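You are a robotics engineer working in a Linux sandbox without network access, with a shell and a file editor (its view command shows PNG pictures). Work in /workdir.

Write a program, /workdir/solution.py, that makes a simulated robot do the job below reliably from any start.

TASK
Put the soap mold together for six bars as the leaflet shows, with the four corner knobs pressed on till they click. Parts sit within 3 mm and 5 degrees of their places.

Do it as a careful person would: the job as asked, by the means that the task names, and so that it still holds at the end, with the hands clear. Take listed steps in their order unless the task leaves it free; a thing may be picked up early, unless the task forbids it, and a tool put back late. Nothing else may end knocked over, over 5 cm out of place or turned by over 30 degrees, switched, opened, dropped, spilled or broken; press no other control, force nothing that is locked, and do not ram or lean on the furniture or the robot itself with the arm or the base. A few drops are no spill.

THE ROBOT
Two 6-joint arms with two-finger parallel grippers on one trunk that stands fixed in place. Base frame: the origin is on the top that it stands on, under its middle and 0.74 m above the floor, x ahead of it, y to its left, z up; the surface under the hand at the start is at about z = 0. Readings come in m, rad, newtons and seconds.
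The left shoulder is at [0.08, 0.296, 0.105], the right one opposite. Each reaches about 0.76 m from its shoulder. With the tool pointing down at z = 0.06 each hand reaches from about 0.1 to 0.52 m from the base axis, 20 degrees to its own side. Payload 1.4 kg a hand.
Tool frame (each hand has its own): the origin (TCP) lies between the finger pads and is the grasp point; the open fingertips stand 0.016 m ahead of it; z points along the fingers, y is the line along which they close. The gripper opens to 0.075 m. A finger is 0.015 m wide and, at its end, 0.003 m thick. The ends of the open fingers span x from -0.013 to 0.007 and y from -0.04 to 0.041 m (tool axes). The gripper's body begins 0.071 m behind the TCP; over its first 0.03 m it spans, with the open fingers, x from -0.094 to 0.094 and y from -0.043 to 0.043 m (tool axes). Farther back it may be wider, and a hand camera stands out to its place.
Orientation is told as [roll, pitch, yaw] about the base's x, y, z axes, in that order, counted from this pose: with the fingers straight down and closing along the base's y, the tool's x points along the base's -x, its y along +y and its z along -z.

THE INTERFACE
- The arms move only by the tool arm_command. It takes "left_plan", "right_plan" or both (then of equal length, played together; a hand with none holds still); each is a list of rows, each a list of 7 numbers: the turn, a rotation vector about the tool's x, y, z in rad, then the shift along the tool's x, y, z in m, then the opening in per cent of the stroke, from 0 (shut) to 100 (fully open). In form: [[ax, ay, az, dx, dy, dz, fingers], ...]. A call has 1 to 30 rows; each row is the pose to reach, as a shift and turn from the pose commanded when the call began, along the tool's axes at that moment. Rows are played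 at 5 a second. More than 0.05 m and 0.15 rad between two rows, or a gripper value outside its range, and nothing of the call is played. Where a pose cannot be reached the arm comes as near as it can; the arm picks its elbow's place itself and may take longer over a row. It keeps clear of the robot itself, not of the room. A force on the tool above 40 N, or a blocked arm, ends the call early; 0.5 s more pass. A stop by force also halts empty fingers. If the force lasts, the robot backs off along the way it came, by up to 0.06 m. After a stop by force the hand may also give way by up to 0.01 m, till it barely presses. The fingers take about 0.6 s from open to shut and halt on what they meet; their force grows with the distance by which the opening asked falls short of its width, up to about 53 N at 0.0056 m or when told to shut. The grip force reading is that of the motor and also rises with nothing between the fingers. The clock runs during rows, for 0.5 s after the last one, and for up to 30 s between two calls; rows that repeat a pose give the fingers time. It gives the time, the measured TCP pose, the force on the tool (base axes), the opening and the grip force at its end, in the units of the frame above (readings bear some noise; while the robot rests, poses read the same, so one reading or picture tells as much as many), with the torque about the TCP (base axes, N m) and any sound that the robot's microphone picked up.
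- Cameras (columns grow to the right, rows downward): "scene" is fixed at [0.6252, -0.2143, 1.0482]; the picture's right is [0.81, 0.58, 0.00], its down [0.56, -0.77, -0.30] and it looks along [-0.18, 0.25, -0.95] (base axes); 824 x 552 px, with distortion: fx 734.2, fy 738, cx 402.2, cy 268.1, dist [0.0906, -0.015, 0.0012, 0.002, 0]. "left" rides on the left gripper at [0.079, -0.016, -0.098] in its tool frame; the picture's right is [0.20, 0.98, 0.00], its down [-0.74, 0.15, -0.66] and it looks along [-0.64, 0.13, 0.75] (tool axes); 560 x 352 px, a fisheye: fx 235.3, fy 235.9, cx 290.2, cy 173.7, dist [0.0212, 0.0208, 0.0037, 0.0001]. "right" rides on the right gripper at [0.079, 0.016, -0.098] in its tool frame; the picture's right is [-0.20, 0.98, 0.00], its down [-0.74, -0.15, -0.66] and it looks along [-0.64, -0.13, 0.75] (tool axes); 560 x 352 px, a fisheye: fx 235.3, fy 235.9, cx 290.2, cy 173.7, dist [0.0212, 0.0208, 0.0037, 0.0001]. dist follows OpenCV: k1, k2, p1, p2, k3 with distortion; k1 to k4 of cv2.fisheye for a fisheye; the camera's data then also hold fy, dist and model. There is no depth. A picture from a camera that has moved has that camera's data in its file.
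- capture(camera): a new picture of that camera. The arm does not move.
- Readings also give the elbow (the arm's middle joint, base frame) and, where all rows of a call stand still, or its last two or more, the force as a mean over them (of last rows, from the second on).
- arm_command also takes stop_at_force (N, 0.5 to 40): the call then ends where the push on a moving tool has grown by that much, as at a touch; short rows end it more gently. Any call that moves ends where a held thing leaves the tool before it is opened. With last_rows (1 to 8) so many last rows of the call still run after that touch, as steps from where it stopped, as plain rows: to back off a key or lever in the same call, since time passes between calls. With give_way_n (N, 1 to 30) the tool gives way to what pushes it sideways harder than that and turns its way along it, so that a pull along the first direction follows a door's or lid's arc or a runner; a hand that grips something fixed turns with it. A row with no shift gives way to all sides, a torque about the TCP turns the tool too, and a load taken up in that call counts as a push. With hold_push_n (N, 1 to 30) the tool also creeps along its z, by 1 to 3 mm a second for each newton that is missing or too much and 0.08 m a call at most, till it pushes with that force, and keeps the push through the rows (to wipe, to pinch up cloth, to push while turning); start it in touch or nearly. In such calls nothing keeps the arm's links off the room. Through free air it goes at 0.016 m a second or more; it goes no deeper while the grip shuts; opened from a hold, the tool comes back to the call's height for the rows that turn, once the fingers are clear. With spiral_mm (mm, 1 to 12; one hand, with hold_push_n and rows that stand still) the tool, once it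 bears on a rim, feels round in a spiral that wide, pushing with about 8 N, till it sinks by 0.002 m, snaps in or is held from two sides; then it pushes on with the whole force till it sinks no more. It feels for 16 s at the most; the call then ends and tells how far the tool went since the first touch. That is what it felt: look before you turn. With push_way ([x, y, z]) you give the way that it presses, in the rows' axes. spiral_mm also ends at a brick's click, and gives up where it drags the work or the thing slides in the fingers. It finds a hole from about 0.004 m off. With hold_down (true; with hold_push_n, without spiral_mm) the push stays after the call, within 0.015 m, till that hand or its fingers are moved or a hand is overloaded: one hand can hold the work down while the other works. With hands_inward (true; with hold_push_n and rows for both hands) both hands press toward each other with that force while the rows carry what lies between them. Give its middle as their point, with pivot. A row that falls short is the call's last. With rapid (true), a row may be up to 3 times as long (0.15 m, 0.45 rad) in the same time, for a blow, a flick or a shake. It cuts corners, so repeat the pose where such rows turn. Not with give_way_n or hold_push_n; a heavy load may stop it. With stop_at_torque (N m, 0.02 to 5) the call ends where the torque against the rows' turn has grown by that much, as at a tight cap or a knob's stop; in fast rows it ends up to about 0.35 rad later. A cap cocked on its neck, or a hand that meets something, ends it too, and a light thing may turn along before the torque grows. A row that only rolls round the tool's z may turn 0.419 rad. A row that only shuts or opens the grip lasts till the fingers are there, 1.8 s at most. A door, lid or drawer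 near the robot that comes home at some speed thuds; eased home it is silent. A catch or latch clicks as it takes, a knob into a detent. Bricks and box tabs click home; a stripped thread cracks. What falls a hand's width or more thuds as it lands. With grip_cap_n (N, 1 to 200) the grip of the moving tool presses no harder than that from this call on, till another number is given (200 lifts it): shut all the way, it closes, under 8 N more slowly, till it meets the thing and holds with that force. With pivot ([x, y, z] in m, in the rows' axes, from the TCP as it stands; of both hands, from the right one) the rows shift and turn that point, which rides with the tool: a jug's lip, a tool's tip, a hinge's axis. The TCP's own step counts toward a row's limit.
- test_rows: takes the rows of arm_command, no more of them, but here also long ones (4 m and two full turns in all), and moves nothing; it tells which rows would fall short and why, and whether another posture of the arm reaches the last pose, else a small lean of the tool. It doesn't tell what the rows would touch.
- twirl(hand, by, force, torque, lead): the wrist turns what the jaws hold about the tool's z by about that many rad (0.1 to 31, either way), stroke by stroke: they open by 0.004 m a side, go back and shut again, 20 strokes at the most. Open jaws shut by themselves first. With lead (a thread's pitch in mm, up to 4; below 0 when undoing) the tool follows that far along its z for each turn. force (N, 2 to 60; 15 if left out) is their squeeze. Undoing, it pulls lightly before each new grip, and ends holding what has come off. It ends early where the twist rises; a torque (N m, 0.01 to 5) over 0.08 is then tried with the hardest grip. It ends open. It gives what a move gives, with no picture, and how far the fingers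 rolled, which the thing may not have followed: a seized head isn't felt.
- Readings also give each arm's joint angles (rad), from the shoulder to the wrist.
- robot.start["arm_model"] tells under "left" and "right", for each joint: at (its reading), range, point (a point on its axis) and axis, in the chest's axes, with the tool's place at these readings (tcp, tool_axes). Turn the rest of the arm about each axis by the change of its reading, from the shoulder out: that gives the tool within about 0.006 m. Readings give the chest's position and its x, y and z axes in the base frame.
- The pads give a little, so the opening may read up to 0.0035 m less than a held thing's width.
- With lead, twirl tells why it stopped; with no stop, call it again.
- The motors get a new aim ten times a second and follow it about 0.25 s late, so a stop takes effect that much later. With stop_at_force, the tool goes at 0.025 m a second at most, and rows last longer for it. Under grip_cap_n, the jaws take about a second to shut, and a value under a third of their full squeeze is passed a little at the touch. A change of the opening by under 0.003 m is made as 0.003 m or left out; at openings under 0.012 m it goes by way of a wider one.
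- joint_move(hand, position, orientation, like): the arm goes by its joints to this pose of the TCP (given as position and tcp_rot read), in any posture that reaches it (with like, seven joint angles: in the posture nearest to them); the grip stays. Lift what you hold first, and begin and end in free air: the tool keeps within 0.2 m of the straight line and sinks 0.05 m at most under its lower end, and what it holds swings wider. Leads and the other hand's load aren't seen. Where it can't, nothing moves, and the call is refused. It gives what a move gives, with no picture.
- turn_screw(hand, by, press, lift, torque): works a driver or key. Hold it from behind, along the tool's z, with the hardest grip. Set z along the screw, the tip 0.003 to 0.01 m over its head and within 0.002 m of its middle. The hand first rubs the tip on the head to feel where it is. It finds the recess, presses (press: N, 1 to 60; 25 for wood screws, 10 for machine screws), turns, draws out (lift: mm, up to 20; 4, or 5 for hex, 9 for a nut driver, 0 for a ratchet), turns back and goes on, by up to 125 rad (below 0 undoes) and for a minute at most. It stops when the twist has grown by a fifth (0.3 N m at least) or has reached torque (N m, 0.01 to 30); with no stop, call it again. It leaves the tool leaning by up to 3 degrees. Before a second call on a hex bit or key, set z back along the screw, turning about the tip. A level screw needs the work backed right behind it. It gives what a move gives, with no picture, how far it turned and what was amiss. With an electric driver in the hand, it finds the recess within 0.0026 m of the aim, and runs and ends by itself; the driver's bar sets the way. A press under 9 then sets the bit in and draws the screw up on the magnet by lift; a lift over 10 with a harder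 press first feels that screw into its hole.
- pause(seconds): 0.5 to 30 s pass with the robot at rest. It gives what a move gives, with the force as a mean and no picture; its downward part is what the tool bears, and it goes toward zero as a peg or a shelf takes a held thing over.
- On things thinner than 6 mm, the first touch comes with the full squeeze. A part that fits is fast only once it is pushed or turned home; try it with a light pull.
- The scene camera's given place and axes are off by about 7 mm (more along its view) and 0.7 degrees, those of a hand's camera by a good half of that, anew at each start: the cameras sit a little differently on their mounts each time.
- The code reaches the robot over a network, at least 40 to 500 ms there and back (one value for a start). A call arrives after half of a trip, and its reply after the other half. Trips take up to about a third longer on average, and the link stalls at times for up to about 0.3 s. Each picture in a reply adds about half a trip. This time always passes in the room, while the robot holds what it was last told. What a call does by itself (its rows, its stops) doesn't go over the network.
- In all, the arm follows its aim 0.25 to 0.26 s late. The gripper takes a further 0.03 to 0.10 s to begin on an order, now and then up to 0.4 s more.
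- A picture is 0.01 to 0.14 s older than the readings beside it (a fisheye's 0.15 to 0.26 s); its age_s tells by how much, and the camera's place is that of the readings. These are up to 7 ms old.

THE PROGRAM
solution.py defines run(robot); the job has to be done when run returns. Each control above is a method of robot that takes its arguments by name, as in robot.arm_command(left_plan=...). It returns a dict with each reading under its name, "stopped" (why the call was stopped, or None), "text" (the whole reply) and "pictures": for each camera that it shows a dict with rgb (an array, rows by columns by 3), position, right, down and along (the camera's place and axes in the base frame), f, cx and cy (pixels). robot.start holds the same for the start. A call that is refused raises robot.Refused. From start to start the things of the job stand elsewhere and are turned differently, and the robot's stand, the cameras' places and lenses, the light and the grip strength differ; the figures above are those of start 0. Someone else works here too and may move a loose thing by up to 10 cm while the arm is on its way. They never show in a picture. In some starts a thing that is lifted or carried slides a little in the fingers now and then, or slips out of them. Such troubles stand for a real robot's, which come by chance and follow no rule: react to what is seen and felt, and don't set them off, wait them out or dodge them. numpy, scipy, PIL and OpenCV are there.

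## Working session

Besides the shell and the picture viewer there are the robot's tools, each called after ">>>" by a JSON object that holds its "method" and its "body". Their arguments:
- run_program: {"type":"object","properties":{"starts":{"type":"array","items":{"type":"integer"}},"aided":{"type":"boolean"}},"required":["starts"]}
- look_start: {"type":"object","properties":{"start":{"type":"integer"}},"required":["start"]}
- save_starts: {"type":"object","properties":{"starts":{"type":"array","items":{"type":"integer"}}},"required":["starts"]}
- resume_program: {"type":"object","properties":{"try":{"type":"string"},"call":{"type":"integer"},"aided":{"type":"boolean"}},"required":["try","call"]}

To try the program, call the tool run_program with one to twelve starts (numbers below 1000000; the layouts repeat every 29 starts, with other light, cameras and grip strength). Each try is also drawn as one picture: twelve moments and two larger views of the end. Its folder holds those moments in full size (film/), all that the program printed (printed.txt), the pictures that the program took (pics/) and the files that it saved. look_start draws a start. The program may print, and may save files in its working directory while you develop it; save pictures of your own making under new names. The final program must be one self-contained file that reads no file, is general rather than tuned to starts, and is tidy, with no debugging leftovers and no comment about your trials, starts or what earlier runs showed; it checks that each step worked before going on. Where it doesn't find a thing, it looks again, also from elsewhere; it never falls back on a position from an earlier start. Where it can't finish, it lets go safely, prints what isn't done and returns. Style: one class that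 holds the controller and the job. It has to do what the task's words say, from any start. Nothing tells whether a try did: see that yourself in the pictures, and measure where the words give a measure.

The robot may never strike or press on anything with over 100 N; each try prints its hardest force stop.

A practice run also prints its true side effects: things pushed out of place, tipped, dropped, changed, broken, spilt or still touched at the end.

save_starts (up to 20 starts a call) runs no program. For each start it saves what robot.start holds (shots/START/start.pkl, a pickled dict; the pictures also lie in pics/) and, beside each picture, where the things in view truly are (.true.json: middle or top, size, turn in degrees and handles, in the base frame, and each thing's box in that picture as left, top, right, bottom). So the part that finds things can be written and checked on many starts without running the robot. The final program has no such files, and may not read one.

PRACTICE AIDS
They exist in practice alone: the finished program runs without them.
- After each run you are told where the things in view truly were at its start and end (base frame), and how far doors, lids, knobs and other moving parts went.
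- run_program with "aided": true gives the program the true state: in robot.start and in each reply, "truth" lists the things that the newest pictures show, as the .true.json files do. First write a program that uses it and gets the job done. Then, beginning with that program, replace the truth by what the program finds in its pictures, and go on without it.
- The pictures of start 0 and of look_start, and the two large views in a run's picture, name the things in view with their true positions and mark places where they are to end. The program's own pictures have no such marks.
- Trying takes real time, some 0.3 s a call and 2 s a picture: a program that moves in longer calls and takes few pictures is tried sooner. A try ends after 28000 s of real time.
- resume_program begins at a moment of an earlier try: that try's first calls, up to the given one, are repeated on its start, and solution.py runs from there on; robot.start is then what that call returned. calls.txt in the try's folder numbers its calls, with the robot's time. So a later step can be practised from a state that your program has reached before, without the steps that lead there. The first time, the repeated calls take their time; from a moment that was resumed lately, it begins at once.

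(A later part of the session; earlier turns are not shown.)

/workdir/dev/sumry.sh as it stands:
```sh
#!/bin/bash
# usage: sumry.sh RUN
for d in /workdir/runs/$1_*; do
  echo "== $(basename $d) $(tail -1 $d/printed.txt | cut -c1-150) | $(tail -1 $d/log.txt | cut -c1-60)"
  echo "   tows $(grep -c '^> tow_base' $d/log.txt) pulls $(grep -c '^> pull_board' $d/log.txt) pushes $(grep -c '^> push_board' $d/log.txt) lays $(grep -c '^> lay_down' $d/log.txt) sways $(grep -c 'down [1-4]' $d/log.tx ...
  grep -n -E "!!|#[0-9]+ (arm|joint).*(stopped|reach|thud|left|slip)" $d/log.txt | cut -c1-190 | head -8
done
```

>>> {"method": "run_program", "body": {"starts": [500,501,502,503,504,505,506,507,508,509,510,511]}}

```text
start 500: the program ran to its end; ended at 1032 s after 534 calls; force stops 0; side effects: none; picture: runs/045_start500/film.png
truly, at the start (base frame, m): soap mold base middle [0.503, 0.014, 0.042], turned -4.0 degrees; long mold wall middle [0.78, 0.034, 0.035], turned 1.0 degrees; short mold wall middle [0.144, 0.133, 0.035], turned 89.0 degrees; cross divider middle [0.248, 0.131, 0.045], turned 89.0 degrees; long mold wall middle [0.779, 0.104, 0.035], turned 1.0 degrees; short mold wall middle [0.196, 0.132, 0.035], turned 89.0 degrees; cross divider middle [0.3, 0.129, 0.045], turned 89.0 degrees; long divider middle [0.779, 0.174, 0.035], turned 1.0 degrees; corner knob middle [0.105, 0.07, 0.019], turned 153.0 degrees; corner knob middle [0.217, 0.028, 0.019], turned -48.0 degrees; corner knob middle [0.121, 0.22, 0.014], turned 178.0 degrees; corner knob middle [0.35, 0.002, 0.009], turned 22.0 degrees; soap mold leaflet middle [0.487, 0.348, 0.133], turned 1.0 degrees; parts board middle [0.215, 0.086, 0.012], turned -1.0 degrees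; parts board middle [0.78, 0.099, 0.012], turned 1.0 degrees
truly, at the end (base frame, m): soap mold base middle [0.45, -0.167, 0.042], turned -44.0 degrees; long mold wall middle [0.489, -0.126, 0.047], turned -44.0 degrees; short mold wall middle [0.386, -0.104, 0.047], turned 46.0 degrees; cross divider middle [0.429, -0.146, 0.057], turned 46.0 degrees; long mold wall middle [0.411, -0.207, 0.047], turned -44.0 degrees; short mold wall middle [0.515, -0.23, 0.047], turned 46.0 degrees; cross divider middle [0.47, -0.187, 0.057], turned 46.0 degrees; long divider middle [0.449, -0.166, 0.047], turned -44.0 degrees; corner knob middle [0.425, -0.064, 0.081], turned 97.0 degrees; corner knob middle [0.476, -0.27, 0.081], turned -106.0 degrees; corner knob middle [0.554, -0.189, 0.081], turned -4.0 degrees; corner knob middle [0.347, -0.144, 0.081], turned 10.0 degrees; soap mold leaflet middle [0.487, 0.348, 0.133], turned 1.0 degrees; parts board middle [0.213, 0.086, 0.012], turned -1.0 degrees
The mold is put together.

start 501: the program ran to its end; ended at 1090 s after 624 calls; force stops 0; side effects: none; picture: runs/045_start501/film.png
truly, at the start (base frame, m): soap mold base middle [0.501, 0.086, 0.042], turned 145.0 degrees; long mold wall middle [0.773, 0.027, 0.035], turned 2.0 degrees; short mold wall middle [0.151, 0.151, 0.035], turned 86.0 degrees; cross divider middle [0.255, 0.143, 0.045], turned 86.0 degrees; long mold wall middle [0.771, 0.097, 0.035], turned 2.0 degrees; short mold wall middle [0.203, 0.147, 0.035], turned 86.0 degrees; cross divider middle [0.306, 0.139, 0.045], turned 86.0 degrees; long divider middle [0.769, 0.167, 0.035], turned 2.0 degrees; corner knob middle [0.111, 0.184, 0.019], turned -99.0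 degrees; corner knob middle [0.111, 0.126, 0.019], turned 156.0 degrees; corner knob middle [0.199, 0.062, 0.019], turned -160.0 degrees; corner knob middle [0.124, 0.053, 0.019], turned 152.0 degrees; soap mold leaflet middle [0.521, 0.349, 0.133], turned 0.0 degrees; parts board middle [0.219, 0.101, 0.012], turned -4.0 degrees; parts board middle [0.771, 0.092, 0.012], turned 2.0 degrees
truly, at the end (base frame, m): soap mold base middle [0.363, -0.197, 0.042], turned 103.0 degrees; long mold wall middle [0.419, -0.185, 0.047], turned -77.0 degrees; short mold wall middle [0.343, -0.108, 0.047], turned 13.0 degrees; cross divider middle [0.357, -0.169, 0.057], turned 13.0 degrees; long mold wall middle [0.309, -0.21, 0.047], turned -77.0 degrees; short mold wall middle [0.384, -0.285, 0.047], turned 13.0 degrees; cross divider middle [0.371, -0.226, 0.057], turned 12.0 degrees; long divider middle [0.364, -0.197, 0.047], turned -77.0 degrees; corner knob middle [0.398, -0.097, 0.081], turned -75.0 degrees; corner knob middle [0.438, -0.272, 0.081], turned 60.0 degrees; corner knob middle [0.329, -0.297, 0.081], turned 136.0 degrees; corner knob middle [0.289, -0.121, 0.081], turned 120.0 degrees; parts board middle [0.221, 0.099, 0.012], turned -4.0 degrees; soap mold leaflet middle [0.521, 0.349, 0.133], turned 0.0 degrees
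The mold is put together.

start 502: the program ran to its end; ended at 1148 s after 574 calls; force stops 0; side effects: none; picture: runs/045_start502/film.png
truly, at the start (base frame, m): soap mold base middle [0.494, 0.001, 0.042], turned -112.0 degrees; long mold wall middle [0.766, 0.041, 0.035], turned 0.0 degrees; short mold wall middle [0.153, 0.138, 0.035], turned 90.0 degrees; cross divider middle [0.257, 0.138, 0.045], turned 90.0 degrees; long mold wall middle [0.766, 0.111, 0.035], turned 0.0 degrees; short mold wall middle [0.205, 0.138, 0.035], turned 90.0 degrees; cross divider middle [0.309, 0.138, 0.045], turned 90.0 degrees; long divider middle [0.765, 0.181, 0.035], turned 0.0 degrees; corner knob middle [0.126, -0.007, 0.019], turned -67.0 degrees; corner knob middle [0.093, 0.047, 0.014], turned 84.0 degrees; corner knob middle [0.113, 0.143, 0.019], turned -32.0 degrees; corner knob middle [0.349, 0.154, 0.015], turned -1.0 degrees; soap mold leaflet middle [0.492, 0.344, 0.133], turned 1.0 degrees; parts board middle [0.225, 0.093, 0.012], turned 0.0 degrees; parts board middle [0.766, 0.106, 0.012], turned 0.0 degrees
truly, at the end (base frame, m): soap mold base middle [0.441, -0.16, 0.042], turned -61.0 degrees; long mold wall middle [0.491, -0.134, 0.047], turned -61.0 degrees; short mold wall middle [0.398, -0.081, 0.047], turned 29.0 degrees; cross divider middle [0.428, -0.135, 0.057], turned 28.0 degrees; long mold wall middle [0.392, -0.187, 0.047], turned -61.0 degrees; short mold wall middle [0.484, -0.239, 0.047], turned 29.0 degrees; cross divider middle [0.456, -0.186, 0.057], turned 29.0 degrees; long divider middle [0.442, -0.16, 0.047], turned -61.0 degrees; corner knob middle [0.349, -0.108, 0.081], turned -121.0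 degrees; corner knob middle [0.534, -0.212, 0.081], turned -51.0 degrees; corner knob middle [0.435, -0.266, 0.081], turned -119.0 degrees; corner knob middle [0.447, -0.054, 0.081], turned -164.0 degrees; soap mold leaflet middle [0.492, 0.344, 0.133], turned 1.0 degrees; parts board middle [0.224, 0.093, 0.012], turned 0.0 degrees
The mold is put together.

start 503: the program ran to its end; ended at 1161 s after 493 calls; force stops 0; side effects: none; picture: runs/045_start503/film.png
truly, at the start (base frame, m): soap mold base middle [0.506, -0.011, 0.042], turned 168.0 degrees; long mold wall middle [0.767, 0.018, 0.035], turned -3.0 degrees; short mold wall middle [0.153, 0.138, 0.035], turned 90.0 degrees; cross divider middle [0.257, 0.138, 0.045], turned 90.0 degrees; long mold wall middle [0.771, 0.088, 0.035], turned -3.0 degrees; short mold wall middle [0.205, 0.138, 0.035], turned 90.0 degrees; cross divider middle [0.309, 0.138, 0.045], turned 90.0 degrees; long divider middle [0.775, 0.158, 0.035], turned -3.0 degrees; corner knob middle [0.101, 0.002, 0.014], turned 13.0 degrees; corner knob middle [0.35, 0.184, 0.014], turned 43.0 degrees; corner knob middle [0.137, 0.22, 0.015], turned 87.0 degrees; corner knob middle [0.331, -0.011, 0.019], turned 58.0 degrees; soap mold leaflet middle [0.395, 0.349, 0.133], turned -1.0 degrees; parts board middle [0.225, 0.093, 0.012], turned 0.0 degrees; parts board middle [0.771, 0.083, 0.012], turned -3.0 degrees
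truly, at the end (base frame, m): soap mold base middle [0.447, -0.17, 0.042], turned 114.0 degrees; long mold wall middle [0.498, -0.147, 0.047], turned -66.0 degrees; short mold wall middle [0.409, -0.088, 0.047], turned 25.0 degrees; cross divider middle [0.435, -0.144, 0.057], turned 25.0 degrees; long mold wall middle [0.396, -0.195, 0.047], turned -65.0 degrees; short mold wall middle [0.485, -0.253, 0.047], turned 24.0 degrees; cross divider middle [0.459, -0.198, 0.057], turned 25.0 degrees; long divider middle [0.447, -0.171, 0.047], turned -65.0 degrees; corner knob middle [0.433, -0.276, 0.081], turned 143.0 degrees; corner knob middle [0.46, -0.065, 0.081], turned -81.0 degrees; corner knob middle [0.535, -0.229, 0.081], turned -107.0 degrees; corner knob middle [0.358, -0.112, 0.081], turned 35.0 degrees; soap mold leaflet middle [0.395, 0.349, 0.133], turned -1.0 degrees; parts board middle [0.225, 0.093, 0.012], turned 0.0 degrees
The mold is put together.

start 504: the program ran to its end; ended at 1052 s after 465 calls; force stops 0; side effects: none; picture: runs/045_start504/film.png
truly, at the start (base frame, m): soap mold base middle [0.454, 0.086, 0.042], turned 101.0 degrees; long mold wall middle [0.75, 0.024, 0.035], turned -11.0 degrees; short mold wall middle [0.153, 0.138, 0.035], turned 90.0 degrees; cross divider middle [0.257, 0.138, 0.045], turned 90.0 degrees; long mold wall middle [0.764, 0.092, 0.035], turned -11.0 degrees; short mold wall middle [0.205, 0.138, 0.035], turned 90.0 degrees; cross divider middle [0.309, 0.138, 0.045], turned 90.0 degrees; long divider middle [0.777, 0.161, 0.035], turned -11.0 degrees; corner knob middle [0.153, 0.028, 0.019], turned 0.0 degrees; corner knob middle [0.099, 0.109, 0.014],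 turned 26.0 degrees; corner knob middle [0.257, 0.028, 0.019], turned 0.0 degrees; corner knob middle [0.309, 0.028, 0.019], turned 0.0 degrees; soap mold leaflet middle [0.488, 0.352, 0.133], turned 0.0 degrees; parts board middle [0.225, 0.093, 0.012], turned 0.0 degrees; parts board middle [0.763, 0.087, 0.012], turned -11.0 degrees
truly, at the end (base frame, m): soap mold base middle [0.453, -0.144, 0.042], turned 121.0 degrees; long mold wall middle [0.501, -0.114, 0.047], turned -59.0 degrees; short mold wall middle [0.406, -0.066, 0.047], turned 31.0 degrees; cross divider middle [0.438, -0.119, 0.057], turned 31.0 degrees; long mold wall middle [0.404, -0.172, 0.047], turned -59.0 degrees; short mold wall middle [0.499, -0.222, 0.047], turned 31.0 degrees; cross divider middle [0.467, -0.168, 0.057], turned 31.0 degrees; long divider middle [0.452, -0.143, 0.047], turned -59.0 degrees; corner knob middle [0.455, -0.038, 0.081], turned -50.0 degrees; corner knob middle [0.547, -0.192, 0.081], turned -172.0 degrees; corner knob middle [0.451, -0.25, 0.081], turned -57.0 degrees; corner knob middle [0.359, -0.095, 0.081], turned -22.0 degrees; soap mold leaflet middle [0.488, 0.352, 0.133], turned 0.0 degrees; parts board middle [0.213, 0.089, 0.012], turned -2.0 degrees
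The mold is put together.

start 505: the program ran to its end; ended at 904 s after 455 calls; force stops 0; side effects: none; picture: runs/045_start505/film.png
truly, at the start (base frame, m): soap mold base middle [0.485, -0.003, 0.042], turned 120.0 degrees; long mold wall middle [0.785, 0.03, 0.035], turned 3.0 degrees; short mold wall middle [0.153, 0.138, 0.035], turned 90.0 degrees; cross divider middle [0.257, 0.138, 0.045], turned 90.0 degrees; long mold wall middle [0.781, 0.1, 0.035], turned 3.0 degrees; short mold wall middle [0.205, 0.138, 0.035], turned 90.0 degrees; cross divider middle [0.309, 0.138, 0.045], turned 90.0 degrees; long divider middle [0.777, 0.17, 0.035], turned 3.0 degrees; corner knob middle [0.118, 0.088, 0.019], turned 108.0 degrees; corner knob middle [0.205, 0.058, 0.019], turned -160.0 degrees; corner knob middle [0.095, 0.176, 0.009], turned 26.0 degrees; corner knob middle [0.309, 0.028, 0.019], turned 0.0 degrees; soap mold leaflet middle [0.502, 0.343, 0.133], turned -3.0 degrees; parts board middle [0.225, 0.093, 0.012], turned 0.0 degrees; parts board middle [0.781, 0.095, 0.012], turned 3.0 degrees
truly, at the end (base frame, m): soap mold base middle [0.449, -0.184, 0.042], turned 118.0 degrees; long mold wall middle [0.499, -0.158, 0.047], turned -62.0 degrees; short mold wall middle [0.405, -0.105, 0.047], turned 28.0 degrees; cross divider middle [0.434, -0.159, 0.057], turned 28.0 degrees; long mold wall middle [0.399, -0.212, 0.047], turned -62.0 degrees; short mold wall middle [0.492, -0.263, 0.047], turned 29.0 degrees; cross divider middle [0.463, -0.211, 0.057], turned 28.0 degrees; long divider middle [0.449, -0.185, 0.047], turned -61.0 degrees; corner knob middle [0.455, -0.079, 0.081], turned 35.0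 degrees; corner knob middle [0.442, -0.29, 0.081], turned 133.0 degrees; corner knob middle [0.541, -0.237, 0.081], turned -16.0 degrees; corner knob middle [0.357, -0.132, 0.081], turned -26.0 degrees; soap mold leaflet middle [0.502, 0.343, 0.133], turned -3.0 degrees; parts board middle [0.225, 0.093, 0.012], turned 0.0 degrees
The mold is put together.

start 506: the program ran to its end; ended at 1060 s after 506 calls; force stops 0; side effects: none; picture: runs/045_start506/film.png
truly, at the start (base frame, m): soap mold base middle [0.48, 0.008, 0.042], turned -106.0 degrees; long mold wall middle [0.758, 0.029, 0.035], turned 9.0 degrees; short mold wall middle [0.153, 0.138, 0.035], turned 90.0 degrees; cross divider middle [0.257, 0.138, 0.045], turned 90.0 degrees; long mold wall middle [0.747, 0.098, 0.035], turned 9.0 degrees; short mold wall middle [0.205, 0.138, 0.035], turned 90.0 degrees; cross divider middle [0.309, 0.138, 0.045], turned 90.0 degrees; long divider middle [0.736, 0.167, 0.035], turned 9.0 degrees; corner knob middle [0.117, 0.181, 0.019], turned -150.0 degrees; corner knob middle [0.249, 0.036, 0.019], turned 72.0 degrees; corner knob middle [0.09, 0.079, 0.014], turned -87.0 degrees; corner knob middle [0.348, -0.007, 0.015], turned 71.0 degrees; soap mold leaflet middle [0.5, 0.343, 0.133], turned 0.0 degrees; parts board middle [0.225, 0.093, 0.012], turned 0.0 degrees; parts board middle [0.748, 0.093, 0.012], turned 9.0 degrees
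truly, at the end (base frame, m): soap mold base middle [0.467, -0.158, 0.042], turned -64.0 degrees; long mold wall middle [0.518, -0.134, 0.047], turned -64.0 degrees; short mold wall middle [0.428, -0.077, 0.047], turned 26.0 degrees; cross divider middle [0.455, -0.132, 0.057], turned 25.0 degrees; long mold wall middle [0.416, -0.183, 0.047], turned -64.0 degrees; short mold wall middle [0.506, -0.24, 0.047], turned 26.0 degrees; cross divider middle [0.479, -0.185, 0.057], turned 26.0 degrees; long divider middle [0.467, -0.159, 0.047], turned -65.0 degrees; corner knob middle [0.557, -0.215, 0.081], turned 88.0 degrees; corner knob middle [0.478, -0.053, 0.081], turned 34.0 degrees; corner knob middle [0.456, -0.264, 0.081], turned -44.0 degrees; corner knob middle [0.377, -0.102, 0.081], turned -23.0 degrees; soap mold leaflet middle [0.5, 0.343, 0.133], turned 0.0 degrees; parts board middle [0.224, 0.093, 0.012], turned 0.0 degrees
The mold is put together.

start 507: the program ran to its end; ended at 933 s after 487 calls; force stops 0; side effects: none; picture: runs/045_start507/film.png
truly, at the start (base frame, m): soap mold base middle [0.516, 0.002, 0.042], turned 92.0 degrees; long mold wall middle [0.735, 0.038, 0.035], turned -3.0 degrees; short mold wall middle [0.153, 0.138, 0.035], turned 90.0 degrees; cross divider middle [0.257, 0.138, 0.045], turned 90.0 degrees; long mold wall middle [0.739, 0.108, 0.035], turned -3.0 degrees; short mold wall middle [0.205, 0.138, 0.035], turned 90.0 degrees; cross divider middle [0.309, 0.138, 0.045], turned 90.0 degrees; long divider middle [0.743, 0.177, 0.035], turned -3.0 degrees; corner knob middle [0.142, 0.055, 0.019], turned 89.0 degrees; corner knob middle [0.101, -0.001, 0.015], turned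 -45.0 degrees; corner knob middle [0.208, 0.031, 0.019], turned 1.0 degrees; corner knob middle [0.349, 0.052, 0.015], turned 85.0 degrees; soap mold leaflet middle [0.479, 0.348, 0.133], turned 0.0 degrees; parts board middle [0.225, 0.093, 0.012], turned 0.0 degrees; parts board middle [0.739, 0.103, 0.012], turned -3.0 degrees
truly, at the end (base frame, m): soap mold base middle [0.457, -0.161, 0.042], turned 119.0 degrees; long mold wall middle [0.506, -0.134, 0.047], turned -61.0 degrees; short mold wall middle [0.413, -0.082, 0.047], turned 29.0 degrees; cross divider middle [0.443, -0.136, 0.057], turned 29.0 degrees; long mold wall middle [0.408, -0.189, 0.047], turned 120.0 degrees; short mold wall middle [0.502, -0.24, 0.047], turned 29.0 degrees; cross divider middle [0.471, -0.187, 0.057], turned 29.0 degrees; long divider middle [0.457, -0.161, 0.047], turned -61.0 degrees; corner knob middle [0.364, -0.11, 0.081], turned 40.0 degrees; corner knob middle [0.55, -0.212, 0.081], turned 73.0 degrees; corner knob middle [0.453, -0.267, 0.081], turned -73.0 degrees; corner knob middle [0.462, -0.055, 0.081], turned -3.0 degrees; soap mold leaflet middle [0.479, 0.348, 0.133], turned 0.0 degrees; parts board middle [0.225, 0.093, 0.012], turned 0.0 degrees
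The mold is put together.

start 508: the program ran to its end; ended at 1038 s after 448 calls; force stops 0; side effects: none; picture: runs/045_start508/film.png
truly, at the start (base frame, m): soap mold base middle [0.493, 0.009, 0.042], turned -179.0 degrees; long mold wall middle [0.761, 0.032, 0.035], turned -4.0 degrees; short mold wall middle [0.153, 0.138, 0.035], turned 90.0 degrees; cross divider middle [0.257, 0.138, 0.045], turned 90.0 degrees; long mold wall middle [0.766, 0.102, 0.035], turned -4.0 degrees; short mold wall middle [0.205, 0.138, 0.035], turned 90.0 degrees; cross divider middle [0.309, 0.138, 0.045], turned 90.0 degrees; long divider middle [0.77, 0.171, 0.035], turned -4.0 degrees; corner knob middle [0.121, 0.054, 0.019], turned 92.0 degrees; corner knob middle [0.205, 0.028, 0.019], turned 0.0 degrees; corner knob middle [0.257, 0.028, 0.019], turned 0.0 degrees; corner knob middle [0.309, 0.028, 0.019], turned 0.0 degrees; soap mold leaflet middle [0.405, 0.347, 0.133], turned 2.0 degrees; parts board middle [0.225, 0.093, 0.012], turned 0.0 degrees; parts board middle [0.765, 0.097, 0.012], turned -4.0 degrees
truly, at the end (base frame, m): soap mold base middle [0.407, -0.173, 0.042], turned 148.0 degrees; long mold wall middle [0.377, -0.22, 0.047], turned -32.0 degrees; short mold wall middle [0.331, -0.124, 0.047], turned 58.0 degrees; cross divider middle [0.382, -0.157, 0.057], turned 58.0 degrees; long mold wall middle [0.437, -0.125, 0.047], turned -32.0 degrees; short mold wall middle [0.483, -0.22, 0.047], turned 58.0 degrees; cross divider middle [0.432, -0.188, 0.057], turned 58.0 degrees; long divider middle [0.407, -0.172, 0.047], turned -32.0 degrees; corner knob middle [0.513, -0.173, 0.081], turned 29.0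 degrees; corner knob middle [0.453, -0.268, 0.081], turned -69.0 degrees; corner knob middle [0.301, -0.172, 0.081], turned -26.0 degrees; corner knob middle [0.361, -0.077, 0.081], turned -23.0 degrees; soap mold leaflet middle [0.405, 0.347, 0.133], turned 2.0 degrees; parts board middle [0.223, 0.092, 0.012], turned -1.0 degrees
The mold is put together.

start 509: the program ran to its end; ended at 900 s after 449 calls; force stops 0; side effects: none; picture: runs/045_start509/film.png
truly, at the start (base frame, m): soap mold base middle [0.515, 0.082, 0.042], turned -2.0 degrees; long mold wall middle [0.762, 0.029, 0.035], turned -2.0 degrees; short mold wall middle [0.153, 0.138, 0.035], turned 90.0 degrees; cross divider middle [0.257, 0.138, 0.045], turned 90.0 degrees; long mold wall middle [0.764, 0.099, 0.035], turned -2.0 degrees; short mold wall middle [0.205, 0.138, 0.035], turned 90.0 degrees; cross divider middle [0.309, 0.138, 0.045], turned 90.0 degrees; long divider middle [0.767, 0.169, 0.035], turned -2.0 degrees; corner knob middle [0.139, 0.036, 0.019], turned 137.0 degrees; corner knob middle [0.115, 0.094, 0.019], turned 82.0 degrees; corner knob middle [0.257, 0.028, 0.019], turned 0.0 degrees; corner knob middle [0.362, 0.018, 0.014], turned 115.0 degrees; soap mold leaflet middle [0.474, 0.342, 0.133], turned -2.0 degrees; parts board middle [0.225, 0.093, 0.012], turned 0.0 degrees; parts board middle [0.764, 0.094, 0.012], turned -2.0 degrees
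truly, at the end (base frame, m): soap mold base middle [0.412, -0.187, 0.042], turned -20.0 degrees; long mold wall middle [0.393, -0.24, 0.047], turned -20.0 degrees; short mold wall middle [0.327, -0.155, 0.047], turned 70.0 degrees; cross divider middle [0.386, -0.177, 0.057], turned 69.0 degrees; long mold wall middle [0.432, -0.135, 0.047], turned -20.0 degrees; short mold wall middle [0.497, -0.218, 0.047], turned 70.0 degrees; cross divider middle [0.44, -0.198, 0.057], turned 70.0 degrees; long divider middle [0.413, -0.187, 0.047], turned -20.0 degrees; corner knob middle [0.347, -0.104, 0.081], turned 94.0 degrees; corner knob middle [0.515, -0.166, 0.081], turned 20.0 degrees; corner knob middle [0.477, -0.271, 0.081], turned -66.0 degrees; corner knob middle [0.308, -0.209, 0.081], turned 115.0 degrees; soap mold leaflet middle [0.474, 0.342, 0.133], turned -2.0 degrees; parts board middle [0.223, 0.098, 0.012], turned 1.0 degrees
The mold is put together.

start 510: the program ran to its end; ended at 1164 s after 506 calls; force stops 0; side effects: none; picture: runs/045_start510/film.png
truly, at the start (base frame, m): soap mold base middle [0.503, 0.065, 0.042], turned 90.0 degrees; long mold wall middle [0.743, 0.039, 0.035], turned -2.0 degrees; short mold wall middle [0.152, 0.113, 0.035], turned 95.0 degrees; cross divider middle [0.255, 0.123, 0.045], turned 95.0 degrees; long mold wall middle [0.745, 0.109, 0.035], turned -2.0 degrees; short mold wall middle [0.203, 0.118, 0.035], turned 95.0 degrees; cross divider middle [0.307, 0.128, 0.045], turned 95.0 degrees; long divider middle [0.748, 0.179, 0.035], turned -2.0 degrees; corner knob middle [0.1, 0.117, 0.015], turned 163.0 degrees; corner knob middle [0.128, 0.003, 0.019], turned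 -27.0 degrees; corner knob middle [0.321, 0.02, 0.019], turned -88.0 degrees; corner knob middle [0.361, 0.12, 0.014], turned 107.0 degrees; soap mold leaflet middle [0.497, 0.347, 0.133], turned 0.0 degrees; parts board middle [0.227, 0.075, 0.012], turned 5.0 degrees; parts board middle [0.745, 0.104, 0.012], turned -2.0 degrees
truly, at the end (base frame, m): soap mold base middle [0.446, -0.148, 0.042], turned 137.0 degrees; long mold wall middle [0.408, -0.19, 0.047], turned -43.0 degrees; short mold wall middle [0.38, -0.087, 0.047], turned 47.0 degrees; cross divider middle [0.425, -0.128, 0.057], turned 47.0 degrees; long mold wall middle [0.484, -0.107, 0.047], turned -43.0 degrees; short mold wall middle [0.512, -0.21, 0.047], turned 47.0 degrees; cross divider middle [0.468, -0.168, 0.057], turned 47.0 degrees; long divider middle [0.446, -0.148, 0.047], turned -43.0 degrees; corner knob middle [0.474, -0.251, 0.081], turned -115.0 degrees; corner knob middle [0.342, -0.129, 0.081], turned -73.0 degrees; corner knob middle [0.418, -0.046, 0.081], turned -106.0 degrees; corner knob middle [0.55, -0.168, 0.081], turned 91.0 degrees; soap mold leaflet middle [0.497, 0.347, 0.133], turned 0.0 degrees; parts board middle [0.212, 0.065, 0.012], turned -2.0 degrees
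The mold is put together.

start 511: the program ran to its end; ended at 1222 s after 597 calls; force stops 0; side effects: none; picture: runs/045_start511/film.png
truly, at the start (base frame, m): soap mold base middle [0.505, 0.035, 0.042], turned -111.0 degrees; long mold wall middle [0.786, 0.028, 0.035], turned -2.0 degrees; short mold wall middle [0.153, 0.138, 0.035], turned 90.0 degrees; cross divider middle [0.257, 0.138, 0.045], turned 90.0 degrees; long mold wall middle [0.788, 0.098, 0.035], turned -2.0 degrees; short mold wall middle [0.205, 0.138, 0.035], turned 90.0 degrees; cross divider middle [0.309, 0.138, 0.045], turned 90.0 degrees; long divider middle [0.79, 0.168, 0.035], turned -2.0 degrees; corner knob middle [0.101, 0.082, 0.015], turned 26.0 degrees; corner knob middle [0.202, 0.058, 0.019], turned -100.0 degrees; corner knob middle [0.171, 0.221, 0.015], turned -104.0 degrees; corner knob middle [0.257, 0.037, 0.019], turned -171.0 degrees; soap mold leaflet middle [0.584, 0.343, 0.133], turned 1.0 degrees; parts board middle [0.225, 0.093, 0.012], turned 0.0 degrees; parts board middle [0.788, 0.093, 0.012], turned -2.0 degrees
truly, at the end (base frame, m): soap mold base middle [0.423, -0.163, 0.042], turned -31.0 degrees; long mold wall middle [0.394, -0.212, 0.047], turned -31.0 degrees; short mold wall middle [0.345, -0.117, 0.047], turned 59.0 degrees; cross divider middle [0.398, -0.149, 0.057], turned 58.0 degrees; long mold wall middle [0.453, -0.116, 0.047], turned -31.0 degrees; cross divider middle [0.449, -0.179, 0.057], turned 59.0 degrees; long divider middle [0.424, -0.164, 0.047], turned -31.0 degrees; corner knob middle [0.375, -0.069, 0.081], turned -137.0 degrees; corner knob middle [0.529, -0.162, 0.081], turned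 74.0 degrees; corner knob middle [0.317, -0.165, 0.081], turned 156.0 degrees; parts board middle [0.217, 0.089, 0.012], turned -4.0 degrees; soap mold leaflet middle [0.584, 0.343, 0.133], turned 1.0 degrees
The mold is put together.
```

```bash
cd /workdir; dev/sumry.sh 045; grep -c "moved?" runs/045_*/log.txt; grep -h "moved?" runs/045_*/log.txt | sed 's/np.float64//g' | head -40; ls runs/045_start511/film
```

```text
== 045_start500 The mold is put together. | rss 398 calls 534 clock 1031.4 cpu 145.049875259
   tows 2 pulls 1 pushes 1 lays 1 sways 11 press 16 16 16 12  ends 0.2 -0.3 -0.2 -0.7 -0.3 0.8 0.2 1.4 0.6 0.7 0.2 
391:   #433 arm_command None ["left hand out of reach, approached as far as the arm can: row 1 (row 1: the arm would meet the robot's body; short by 0.005 m and 0.0 rad)"]
392:!! mishap the left arm was stopped: it cannot go there
== 045_start501 The mold is put together. | rss 481 calls 624 clock 1090.0 cpu 160.216594624
   tows 2 pulls 1 pushes 1 lays 1 sways 6 press 20 16 20 16  ends 0.2 0.3 0.4 -0.2 -0.1 0.7 1.1  -0.2 -0.5 0.1 
16:   #17 arm_command stopped in row 25 (right hand): the held thing left the tool; the commanded pose is now the measured one []
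17:!! mishap the right arm was stopped: stopped in row 25 (right hand): the held thing left the tool; the commanded pose is now the measured one
393:!! mishap the left hand does not get at the knob 1
468:!! mishap the left hand does not get at the knob 1
536:!! mishap no hand gets at the knob 1
== 045_start502 The mold is put together. | rss 400 calls 574 clock 1148.1 cpu 173.481271137
   tows 1 pulls 1 pushes 1 lays 4 sways 12 press 20 24 20 24  ends 0.6 0.3 0.2  0.1 0.7 0.8 0.6 0.1 0.8 0.2 
332:!! mishap the right hand does not get at the knob 3
381:!! mishap the right hand does not get at the knob 3
== 045_start503 The mold is put together. | rss 450 calls 493 clock 1160.1 cpu 150.563833004
   tows 1 pulls 1 pushes 1 lays 3 sways 9 press 20 16 24 16  ends 0.5  -0.5 -0.4 -0.4 0.8 0.3 0.4 0.1 0.1 0.1 
== 045_start504 The mold is put together. | rss 455 calls 465 clock 1051.2 cpu 143.94292258
   tows 1 pulls 1 pushes 1 lays 1 sways 7 press 24 16 16 24  ends 0.2 0.3 0.3 0.2 -0.6 0.5 0.5 1.1 0.6 0.6 -0.1 
363:!! mishap the left hand cannot reach its goal
== 045_start505 The mold is put together. | rss 410 calls 455 clock 903.8 cpu 137.81626085
   tows 2 pulls 1 pushes 1 lays 1 sways 6 press 20 12 16 12  ends 0.9  -0.4 -0.7 0.3 0.4 0.3 0.5 0.5 0.5 0.3 
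16:   #16 arm_command stopped in row 20 (left hand): the held thing left the tool; the commanded pose is now the measured one []
17:!! mishap the left arm was stopped: stopped in row 20 (left hand): the held thing left the tool; the commanded pose is now the measured one
== 045_start506 The mold is put together. | rss 375 calls 506 clock 1060.0 cpu 154.255388484
   tows 1 pulls 1 pushes 1 lays 2 sways 14 press 20 24 16 20  ends 0.3 0.5 -0.2 -0.3 0.4 1.5 0.8 0.5 -0.9 -0.2 -0.3 
316:   #352 arm_command None ["left hand out of reach, approached as far as the arm can: row 28 (row 28: the arm would meet the robot's body; short by 0.01 m and 0.035 rad)"]
320:   #355 arm_command None ["left hand out of reach, approached as far as the arm can: row 1 (row 1: the arm would meet the robot's body; short by 0.007 m and 0.017 rad)"]
321:!! mishap the left arm was stopped: it cannot go there
== 045_start507 The mold is put together. | rss 444 calls 487 clock 932.6 cpu 155.11463149
   tows 2 pulls 1 pushes 1 lays 2 sways 5 press 20 20 24 16  ends 0.4 -0.7 -0.1 -0.3 -0.2 0.6 0.3 0.8 0.3 0.5 -0.2 
14:!! mishap the base is not where it was expected
== 045_start508 The mold is put together. | rss 361 calls 448 clock 1036.9 cpu 134.076451427
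   tows 2 pulls 1 pushes 1 lays 0 sways 6 press 24 20 20 16  ends -0.2 0.5 0.1 -0.6 -0.1 0.7  1.4 0.8 0.7 0.4 
== 045_start509 The mold is put together. | rss 380 calls 449 clock 900.0 cpu 139.801613543
   tows 2 pulls 1 pushes 1 lays 1 sways 4 press 16 16 16 20  ends -0.6 -0.2 -0.2 -0.4 0.6 0.9 0.5 0.6 0.3 0.1 -0.1 
== 045_start510 The mold is put together. | rss 399 calls 506 clock 1163.8 cpu 163.093041255
   tows 1 pulls 1 pushes 1 lays 4 sways 7 press 12 20 12 16  ends -0.5 0.7 -0.3 -0.2 -0.4 1.2  1.2 -0.1 0.1  
== 045_start511 The mold is put together. | rss 450 calls 597 clock 1221.9 cpu 174.217516714
   tows 2 pulls 2 pushes 1 lays 2 sways 12 press 16 24 20 16  ends 0.6  -0.2 0.2 -0.7  0.6 1.3 0.7 0.4 0.2 
47:!! mishap the long divider 2 is not in the fingers as expected
458:!! mishap no hand gets at the knob 3
runs/045_start500/log.txt:1
runs/045_start501/log.txt:10
runs/045_start502/log.txt:8
runs/045_start503/log.txt:0
runs/045_start504/log.txt:1
runs/045_start505/log.txt:4
runs/045_start506/log.txt:1
runs/045_start507/log.txt:2
runs/045_start508/log.txt:1
runs/045_start509/log.txt:1
runs/045_start510/log.txt:8
runs/045_start511/log.txt:1
     moved? [(True, (156.6)), (True, (158.4))]
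     moved? [(True, (139.5)), (True, (152.8))]
     moved? [(True, (62.6)), (True, (85.3))]
     moved? [(True, (111.7)), (True, (123.9))]
     moved? [(True, (60.7)), (True, (65.1))]
     moved? [(True, (140.7)), (True, (146.1))]
     moved? [(True, (89.1)), (True, (97.6))]
     moved? [(True, (119.5)), (True, (129.0))]
     moved? [(True, (65.8)), (True, (67.6))]
     moved? [(True, (31.4)), (True, (39.6))]
     moved? [(False, (19.9)), (True, (41.3))]
     moved? [(True, (133.3)), (True, (139.6))]
     moved? [(True, (110.7)), (True, (118.8))]
     moved? [(True, (110.9)), (True, (114.3))]
     moved? [(True, (94.8)), (True, (96.7))]
     moved? [(True, (80.7)), (True, (81.2))]
     moved? [(False, (66.6)), (True, (89.9))]
     moved? [(True, (132.7)), (True, (134.4))]
     moved? [(True, (54.0)), (True, (55.5))]
     moved? [(True, (138.5)), (True, (157.9))]
     moved? [(True, (138.6)), (True, (141.7))]
     moved? [(False, (30.2)), (True, (72.6))]
     moved? [(True, (189.0)), (True, (192.7))]
     moved? [(True, (54.0)), (True, (62.0))]
     moved? [(True, (116.7)), (True, (116.7))]
     moved? [(False, (-35.3)), (False, (-25.7))]
     moved? [(True, (89.4)), (True, (94.4))]
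     moved? [(True, (126.0)), (True, (128.3))]
     moved? [(True, (55.4)), (True, (74.5))]
     moved? [(True, (160.8)), (True, (168.0))]
     moved? [(True, (171.1)), (True, (177.9))]
     moved? [(True, (136.2)), (True, (147.4))]
     moved? [(True, (132.7)), (True, (135.5))]
     moved? [(True, (106.8)), (True, (125.3))]
     moved? [(True, (201.2)), (True, (203.7))]
     moved? [(True, (217.6)), (True, (218.7))]
     moved? [(True, (143.5)), (True, (150.3))]
     moved? [(True, (137.7)), (True, (138.3))]
00_0s.png
01_55s.png
02_127s.png
03_219s.png
04_316s.png
05_459s.png
06_602s.png
07_736s.png
08_842s.png
09_1027s.png
10_1082s.png
11_1222s.png
```

View /workdir/runs/045_start511/film.png

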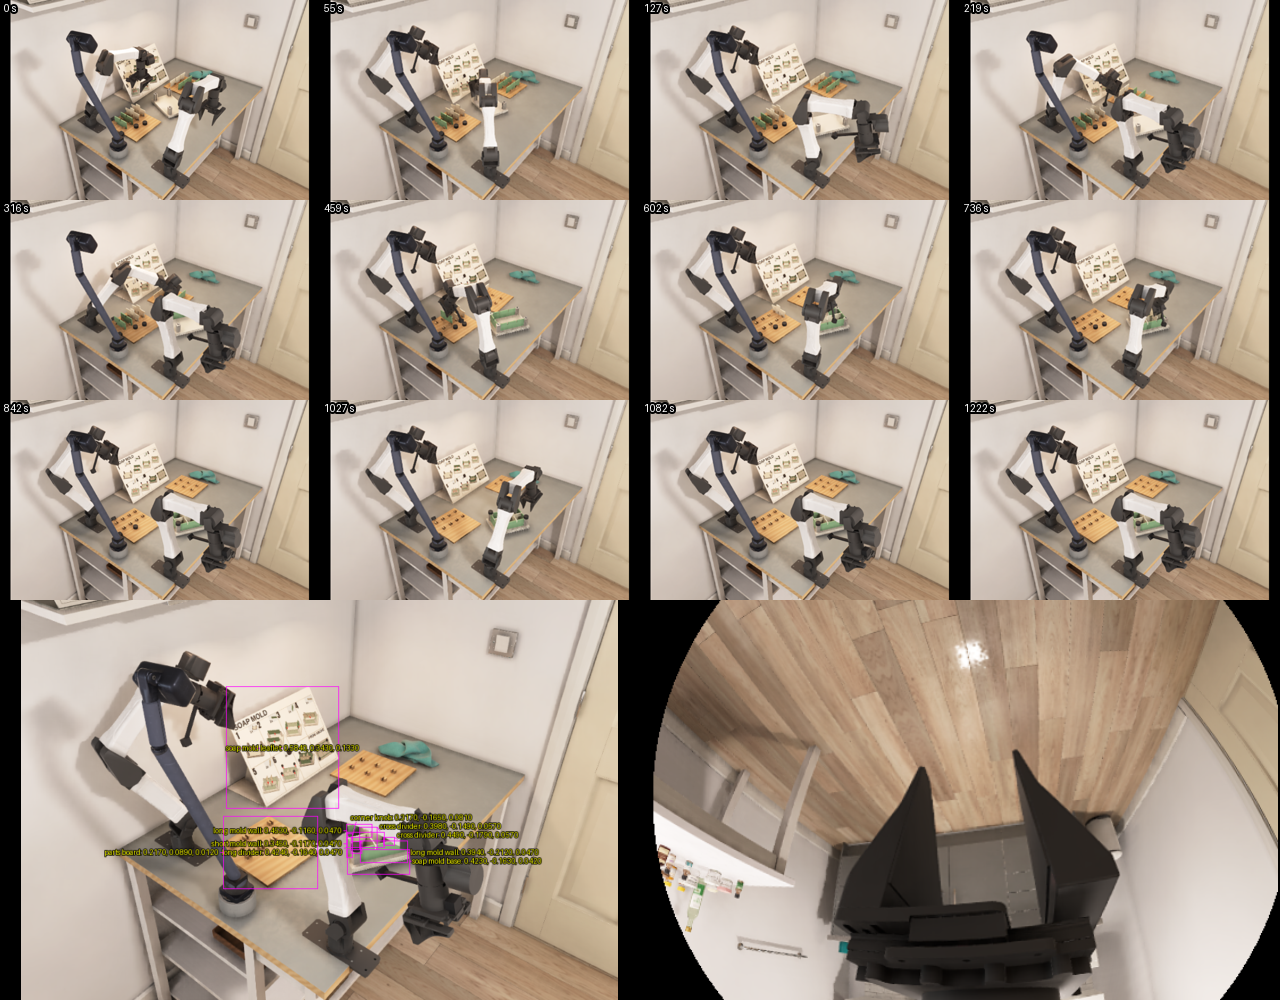

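```bash
cd /workdir; f=$(ls runs/045_start511/pics/*scene.png | tail -1); python3 -c "
import cv2;im=cv2.imread('$f');cv2.imwrite('/tmp/a.png',cv2.resize(im,None,fx=1.5,fy=1.5,interpolation=cv2.INTER_CUBIC))"; sed -n 372,470p runs/045_start501/log.txt | cut -c1-210
```

```text
> survey #413 t=821 []
  #415 t=826 scene: base=0.82/202 long_wall_0=0.94/85 long_wall_1=0.93/77 long_divider_2=0.92/98 short_wall_0=0.81/44 short_wall_1=0.92/32 cross_divider_2=0.88/61 cross_divider_3=0.91/63
  #415 t=826 scene: long_board=0.86/309
  #415 t=826 scene: short_board=0.85/363
  #415 t=826 scene: leaflet=0.99/169
   at base [ 0.359 -0.201] 102 | long board [0.782 0.089] 5 | short board [0.219 0.1  ] -5 knobs 1
> fit_knob #415 t=826 []
> inspect #415 t=826 ['knob 1']
  #418 t=837 right camera: short_board=0.68/361
     rests 0/8:4 88/15:1 88/15:2 88/15:1 88/15:8 88/15:10 88/15:-0 0/18:32 88/25:7 88/25:8 88/25:4 88/25:7 88/25:5 88/25:-1 32/15:-1
  #418 t=837 right camera: knob_1=0.91/116
     black 0.22
     face 0.87 47.56821 [ 0.33 -0.75  0.57]
   knob plan knob 1 0 None [0.111 0.185 0.019] [-0.    -0.001  1.   ]
     moved? [(True, np.float64(31.4)), (True, np.float64(39.6))]
  #422 t=853 left camera: knob_1=0.80/114 base=0.76/23 short_board=0.55/290
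     face 0.92 80.5237 [-0.31  0.03  0.95]
> reach_for #422 t=853 ['left', 'knob 1', 0.046, 0.05]
  #424 t=856 left camera: knob_1=0.84/117 base=0.72/40 short_board=0.46/255
  #426 t=858 left camera: knob_1=0.83/128
     reach miss [ 1.4 -2.5 10. ]
!! mishap the left hand does not get at the knob 1
    self.reach_for(hand, part, grip, gap, height)    r = f(self, *a, **k)
> withdraw #432 t=864 ['left']
   #437 test_rows None ['left hand would fall short: row 1 (row 1: joint 4 at its end (1 is at the shoulder); short by 0.024 m and 0.0 rad; no clear posture reaches the last pose from here; it does with the too
   #438 test_rows None ['left hand would fall short: row 1 (row 1: joint 4 at its end (1 is at the shoulder); short by 0.023 m and 0.0 rad; no clear posture reaches the last pose from here; it does with the too
   #439 test_rows None ['left hand would fall short: row 1 (row 1: joint 4 at its end (1 is at the shoulder); short by 0.023 m and 0.0 rad; no clear posture reaches the last pose from here; it does with the too
   #440 test_rows None ['left hand would fall short: row 1 (row 1: joint 4 at its end (1 is at the shoulder); short by 0.023 m and 0.0 rad; no clear posture reaches the last pose from here; it does with the too
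   #441 test_rows None ['left hand would fall short: row 1 (row 1: joint 4 at its end (1 is at the shoulder); short by 0.024 m and 0.0 rad; no clear posture reaches the last pose from here; it does with the too
   #442 test_rows None ['left hand would fall short: row 1 (row 1: joint 4 at its end (1 is at the shoulder); short by 0.024 m and 0.0 rad; no clear posture reaches the last pose from here; it does with the too
   #443 test_rows None ['left hand would fall short: row 1 (row 1: joint 4 at its end (1 is at the shoulder); short by 0.023 m and 0.0 rad; no clear posture reaches the last pose from here; it does with the too
   #444 test_rows None ['left hand would fall short: row 1 (row 1: joint 4 at its end (1 is at the shoulder); short by 0.026 m and 0.0 rad; no clear posture reaches the last pose from here; it does with the too
   #445 test_rows None ['left hand would fall short: row 1 (row 1: joint 4 at its end (1 is at the shoulder); short by 0.024 m and 0.0 rad; no clear posture reaches the last pose from here; it does with the too
   #446 test_rows None ['left hand would fall short: row 1 (row 1: joint 4 at its end (1 is at the shoulder); short by 0.026 m and 0.0 rad; no clear posture reaches the last pose from here; it does with the too
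   #447 test_rows None ['left hand would fall short: row 1 (row 1: joint 4 at its end (1 is at the shoulder); short by 0.025 m and 0.0 rad; no clear posture reaches the last pose from here; it does with the too
   #448 test_rows None ['left hand would fall short: row 1 (row 1: joint 4 at its end (1 is at the shoulder); short by 0.027 m and 0.0 rad; no clear posture reaches the last pose from here; it does with the too
   #449 test_rows None ['left hand would fall short: row 1 (row 1: joint 4 at its end (1 is at the shoulder); short by 0.025 m and 0.0 rad; no clear posture reaches the last pose from here; it does with the too
   #450 test_rows None ['left hand would fall short: row 1 (row 1: joint 4 at its end (1 is at the shoulder); short by 0.027 m and 0.0 rad; no clear posture reaches the last pose from here; it does with the too
   #451 test_rows None ['left hand would fall short: row 1 (row 1: joint 4 at its end (1 is at the shoulder); short by 0.026 m and 0.0 rad; no clear posture reaches the last pose from here; it does with the too
   #452 test_rows None ['left hand would fall short: row 1 (row 1: joint 4 at its end (1 is at the shoulder); short by 0.027 m and 0.0 rad; no clear posture reaches the last pose from here; it does with the too
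   #453 test_rows None ['left hand would fall short: row 1 (row 1: joint 4 at its end (1 is at the shoulder); short by 0.029 m and 0.017 rad; no clear posture reaches the last pose from here; it does with the t
   #454 test_rows None ['left hand would fall short: row 1 (row 1: joint 4 at its end (1 is at the shoulder); short by 0.029 m and 0.0 rad; no clear posture reaches the last pose from here; it does with the too
   #455 test_rows None ['left hand would fall short: row 1 (row 1: joint 4 at its end (1 is at the shoulder); short by 0.029 m and 0.0 rad; no clear posture reaches the last pose from here; it does with the too
   #456 test_rows None ['left hand would fall short: row 1 (row 1: joint 4 at its end (1 is at the shoulder); short by 0.032 m and 0.0 rad; no clear posture reaches the last pose from here; it does with the too
   #457 test_rows None ['left hand would fall short: row 1 (row 1: joint 4 at its end (1 is at the shoulder); short by 0.032 m and 0.017 rad; no clear posture reaches the last pose from here; it does with the t
   #458 test_rows None ['left hand would fall short: row 1 (row 1: joint 4 at its end (1 is at the shoulder); short by 0.033 m and 0.017 rad; no clear posture reaches the last pose from here; it does with the t
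   #459 test_rows None ['left hand would fall short: row 1 (row 1: joint 4 at its end (1 is at the shoulder); short by 0.032 m and 0.0 rad; no clear posture reaches the last pose from here; it does with the too
   #460 test_rows None ['left hand would fall short: row 1 (row 1: joint 4 at its end (1 is at the shoulder); short by 0.034 m and 0.0 rad; no clear posture reaches the last pose from here; it does with the too
   #461 test_rows None ['left hand would fall short: row 1 (row 1: joint 4 at its end (1 is at the shoulder); short by 0.038 m and 0.0 rad; no clear posture reaches the last pose from here)']
   #463 test_rows None ['left hand would fall short: row 1 (row 1: joint 4 at its end (1 is at the shoulder); short by 0.024 m and 0.0 rad; no clear posture reaches the last pose from here; it does with the too
   #464 test_rows None ['left hand would fall short: row 1 (row 1: joint 4 at its end (1 is at the shoulder); short by 0.023 m and 0.0 rad; no clear posture reaches the last pose from here; it does with the too
   #465 test_rows None ['left hand would fall short: row 1 (row 1: joint 4 at its end (1 is at the shoulder); short by 0.024 m and 0.0 rad; no clear posture reaches the last pose from here; it does with the too
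   #466 test_rows None ['left hand would fall short: row 1 (row 1: joint 4 at its end (1 is at the shoulder); short by 0.024 m and 0.0 rad; no clear posture reaches the last pose from here; it does with the too
   #467 test_rows None ['left hand would fall short: row 1 (row 1: joint 4 at its end (1 is at the shoulder); short by 0.023 m and 0.0 rad; no clear posture reaches the last pose from here; it does with the too
   #468 test_rows None ['left hand would fall short: row 1 (row 1: joint 4 at its end (1 is at the shoulder); short by 0.024 m and 0.0 rad; no clear posture reaches the last pose from here; it does with the too
   #469 test_rows None ['left hand would fall short: row 1 (row 1: joint 4 at its end (1 is at the shoulder); short by 0.026 m and 0.0 rad; no clear posture reaches the last pose from here; it does with the too
   #470 test_rows None ['left hand would fall short: row 1 (row 1: joint 4 at its end (1 is at the shoulder); short by 0.026 m and 0.0 rad; no clear posture reaches the last pose from here; it does with the too
   #471 test_rows None ['left hand would fall short: row 1 (row 1: joint 4 at its end (1 is at the shoulder); short by 0.025 m and 0.0 rad; no clear posture reaches the last pose from here; it does with the too
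   #472 test_rows None ['left hand would fall short: row 1 (row 1: joint 4 at its end (1 is at the shoulder); short by 0.024 m and 0.0 rad; no clear posture reaches the last pose from here; it does with the too
   #473 test_rows None ['left hand would fall short: row 1 (row 1: joint 4 at its end (1 is at the shoulder); short by 0.025 m and 0.0 rad; no clear posture reaches the last pose from here; it does with the too
   #474 test_rows None ['left hand would fall short: row 1 (row 1: joint 4 at its end (1 is at the shoulder); short by 0.025 m and 0.0 rad; no clear posture reaches the last pose from here; it does with the too
   #475 test_rows None ['left hand would fall short: row 1 (row 1: joint 4 at its end (1 is at the shoulder); short by 0.027 m and 0.0 rad; no clear posture reaches the last pose from here; it does with the too
   #476 test_rows None ['left hand would fall short: row 1 (row 1: joint 4 at its end (1 is at the shoulder); short by 0.026 m and 0.0 rad; no clear posture reaches the last pose from here; it does with the too
   #477 test_rows None ['left hand would fall short: row 1 (row 1: joint 4 at its end (1 is at the shoulder); short by 0.029 m and 0.0 rad; no clear posture reaches the last pose from here; it does with the too
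   #478 test_rows None ['left hand would fall short: row 1 (row 1: joint 4 at its end (1 is at the shoulder); short by 0.028 m and 0.0 rad; no clear posture reaches the last pose from here; it does with the too
   #479 test_rows None ['left hand would fall short: row 1 (row 1: joint 4 at its end (1 is at the shoulder); short by 0.029 m and 0.0 rad; no clear posture reaches the last pose from here; it does with the too
   #480 test_rows None ['left hand would fall short: row 1 (row 1: joint 4 at its end (1 is at the shoulder); short by 0.027 m and 0.0 rad; no clear posture reaches the last pose from here; it does with the too
   #481 test_rows None ['left hand would fall short: row 1 (row 1: joint 4 at its end (1 is at the shoulder); short by 0.029 m and 0.0 rad; no clear posture reaches the last pose from here; it does with the too
   #482 test_rows None ['left hand would fall short: row 1 (row 1: joint 4 at its end (1 is at the shoulder); short by 0.032 m and 0.0 rad; no clear posture reaches the last pose from here; it does with the too
   #483 test_rows None ['left hand would fall short: row 1 (row 1: joint 4 at its end (1 is at the shoulder); short by 0.032 m and 0.0 rad; no clear posture reaches the last pose from here; it does with the too
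   #484 test_rows None ['left hand would fall short: row 1 (row 1: joint 4 at its end (1 is at the shoulder); short by 0.033 m and 0.017 rad; no clear posture reaches the last pose from here; it does with the t
   #485 test_rows None ['left hand would fall short: row 1 (row 1: joint 4 at its end (1 is at the shoulder); short by 0.033 m and 0.0 rad; no clear posture reaches the last pose from here; it does with the too
   #486 test_rows None ['left hand would fall short: row 1 (row 1: joint 4 at its end (1 is at the shoulder); short by 0.035 m and 0.0 rad; no clear posture reaches the last pose from here; it does with the too
   #487 test_rows None ['left hand would fall short: row 1 (row 1: joint 4 at its end (1 is at the shoulder); short by 0.038 m and 0.0 rad; no clear posture reaches the last pose from here)']
> withdraw #487 t=877 ['right']
> survey #487 t=877 []
  #489 t=886 scene: base=0.82/203 long_wall_0=0.94/85 long_wall_1=0.93/79 long_divider_2=0.92/96 short_wall_0=0.83/44 short_wall_1=0.93/32 cross_divider_2=0.88/61 cross_divider_3=0.91/63
  #489 t=886 scene: long_board=0.86/309
  #489 t=886 scene: short_board=0.84/365
  #489 t=886 scene: leaflet=0.99/172
   at base [ 0.359 -0.201] 102 | long board [0.782 0.088] 4 | short board [0.219 0.1  ] -5 knobs 1
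> fit_knob #489 t=886 []
> inspect #489 t=886 ['knob 1']
  #492 t=897 right camera: short_board=0.65/440
     rests 0/8:4 88/15:2 88/15:1 88/15:0 88/15:7 88/15:4 88/15:3 0/18:33 88/25:3 88/25:2 88/25:-3 88/25:4 88/25:1 88/25:3 32/15:-1
  #492 t=897 right camera: knob_1=0.91/119
     black 0.29
     face 0.92 63.445587 [ 0.13 -0.84  0.53]
   knob plan knob 1 0 None [0.111 0.185 0.019] [-0.001 -0.     1.   ]
     moved? [(False, np.float64(19.9)), (True, np.float64(41.3))]
  #496 t=913 left camera: knob_1=0.79/117 base=0.70/47 short_board=0.53/255
     face 0.87 75.96863 [-0.34  0.07  0.94]
> reach_for #496 t=913 ['left', 'knob 1', 0.046, 0.05]
  #498 t=916 left camera: knob_1=0.81/119 base=0.63/47 short_board=0.54/241
  #500 t=919 left camera: knob_1=0.83/128
     reach miss [-3.2  0.9 -2.7]
!! mishap the left hand does not get at the knob 1
    self.reach_for(hand, part, grip, gap, height)    r = f(self, *a, **k)
> withdraw #506 t=924 ['left']
```

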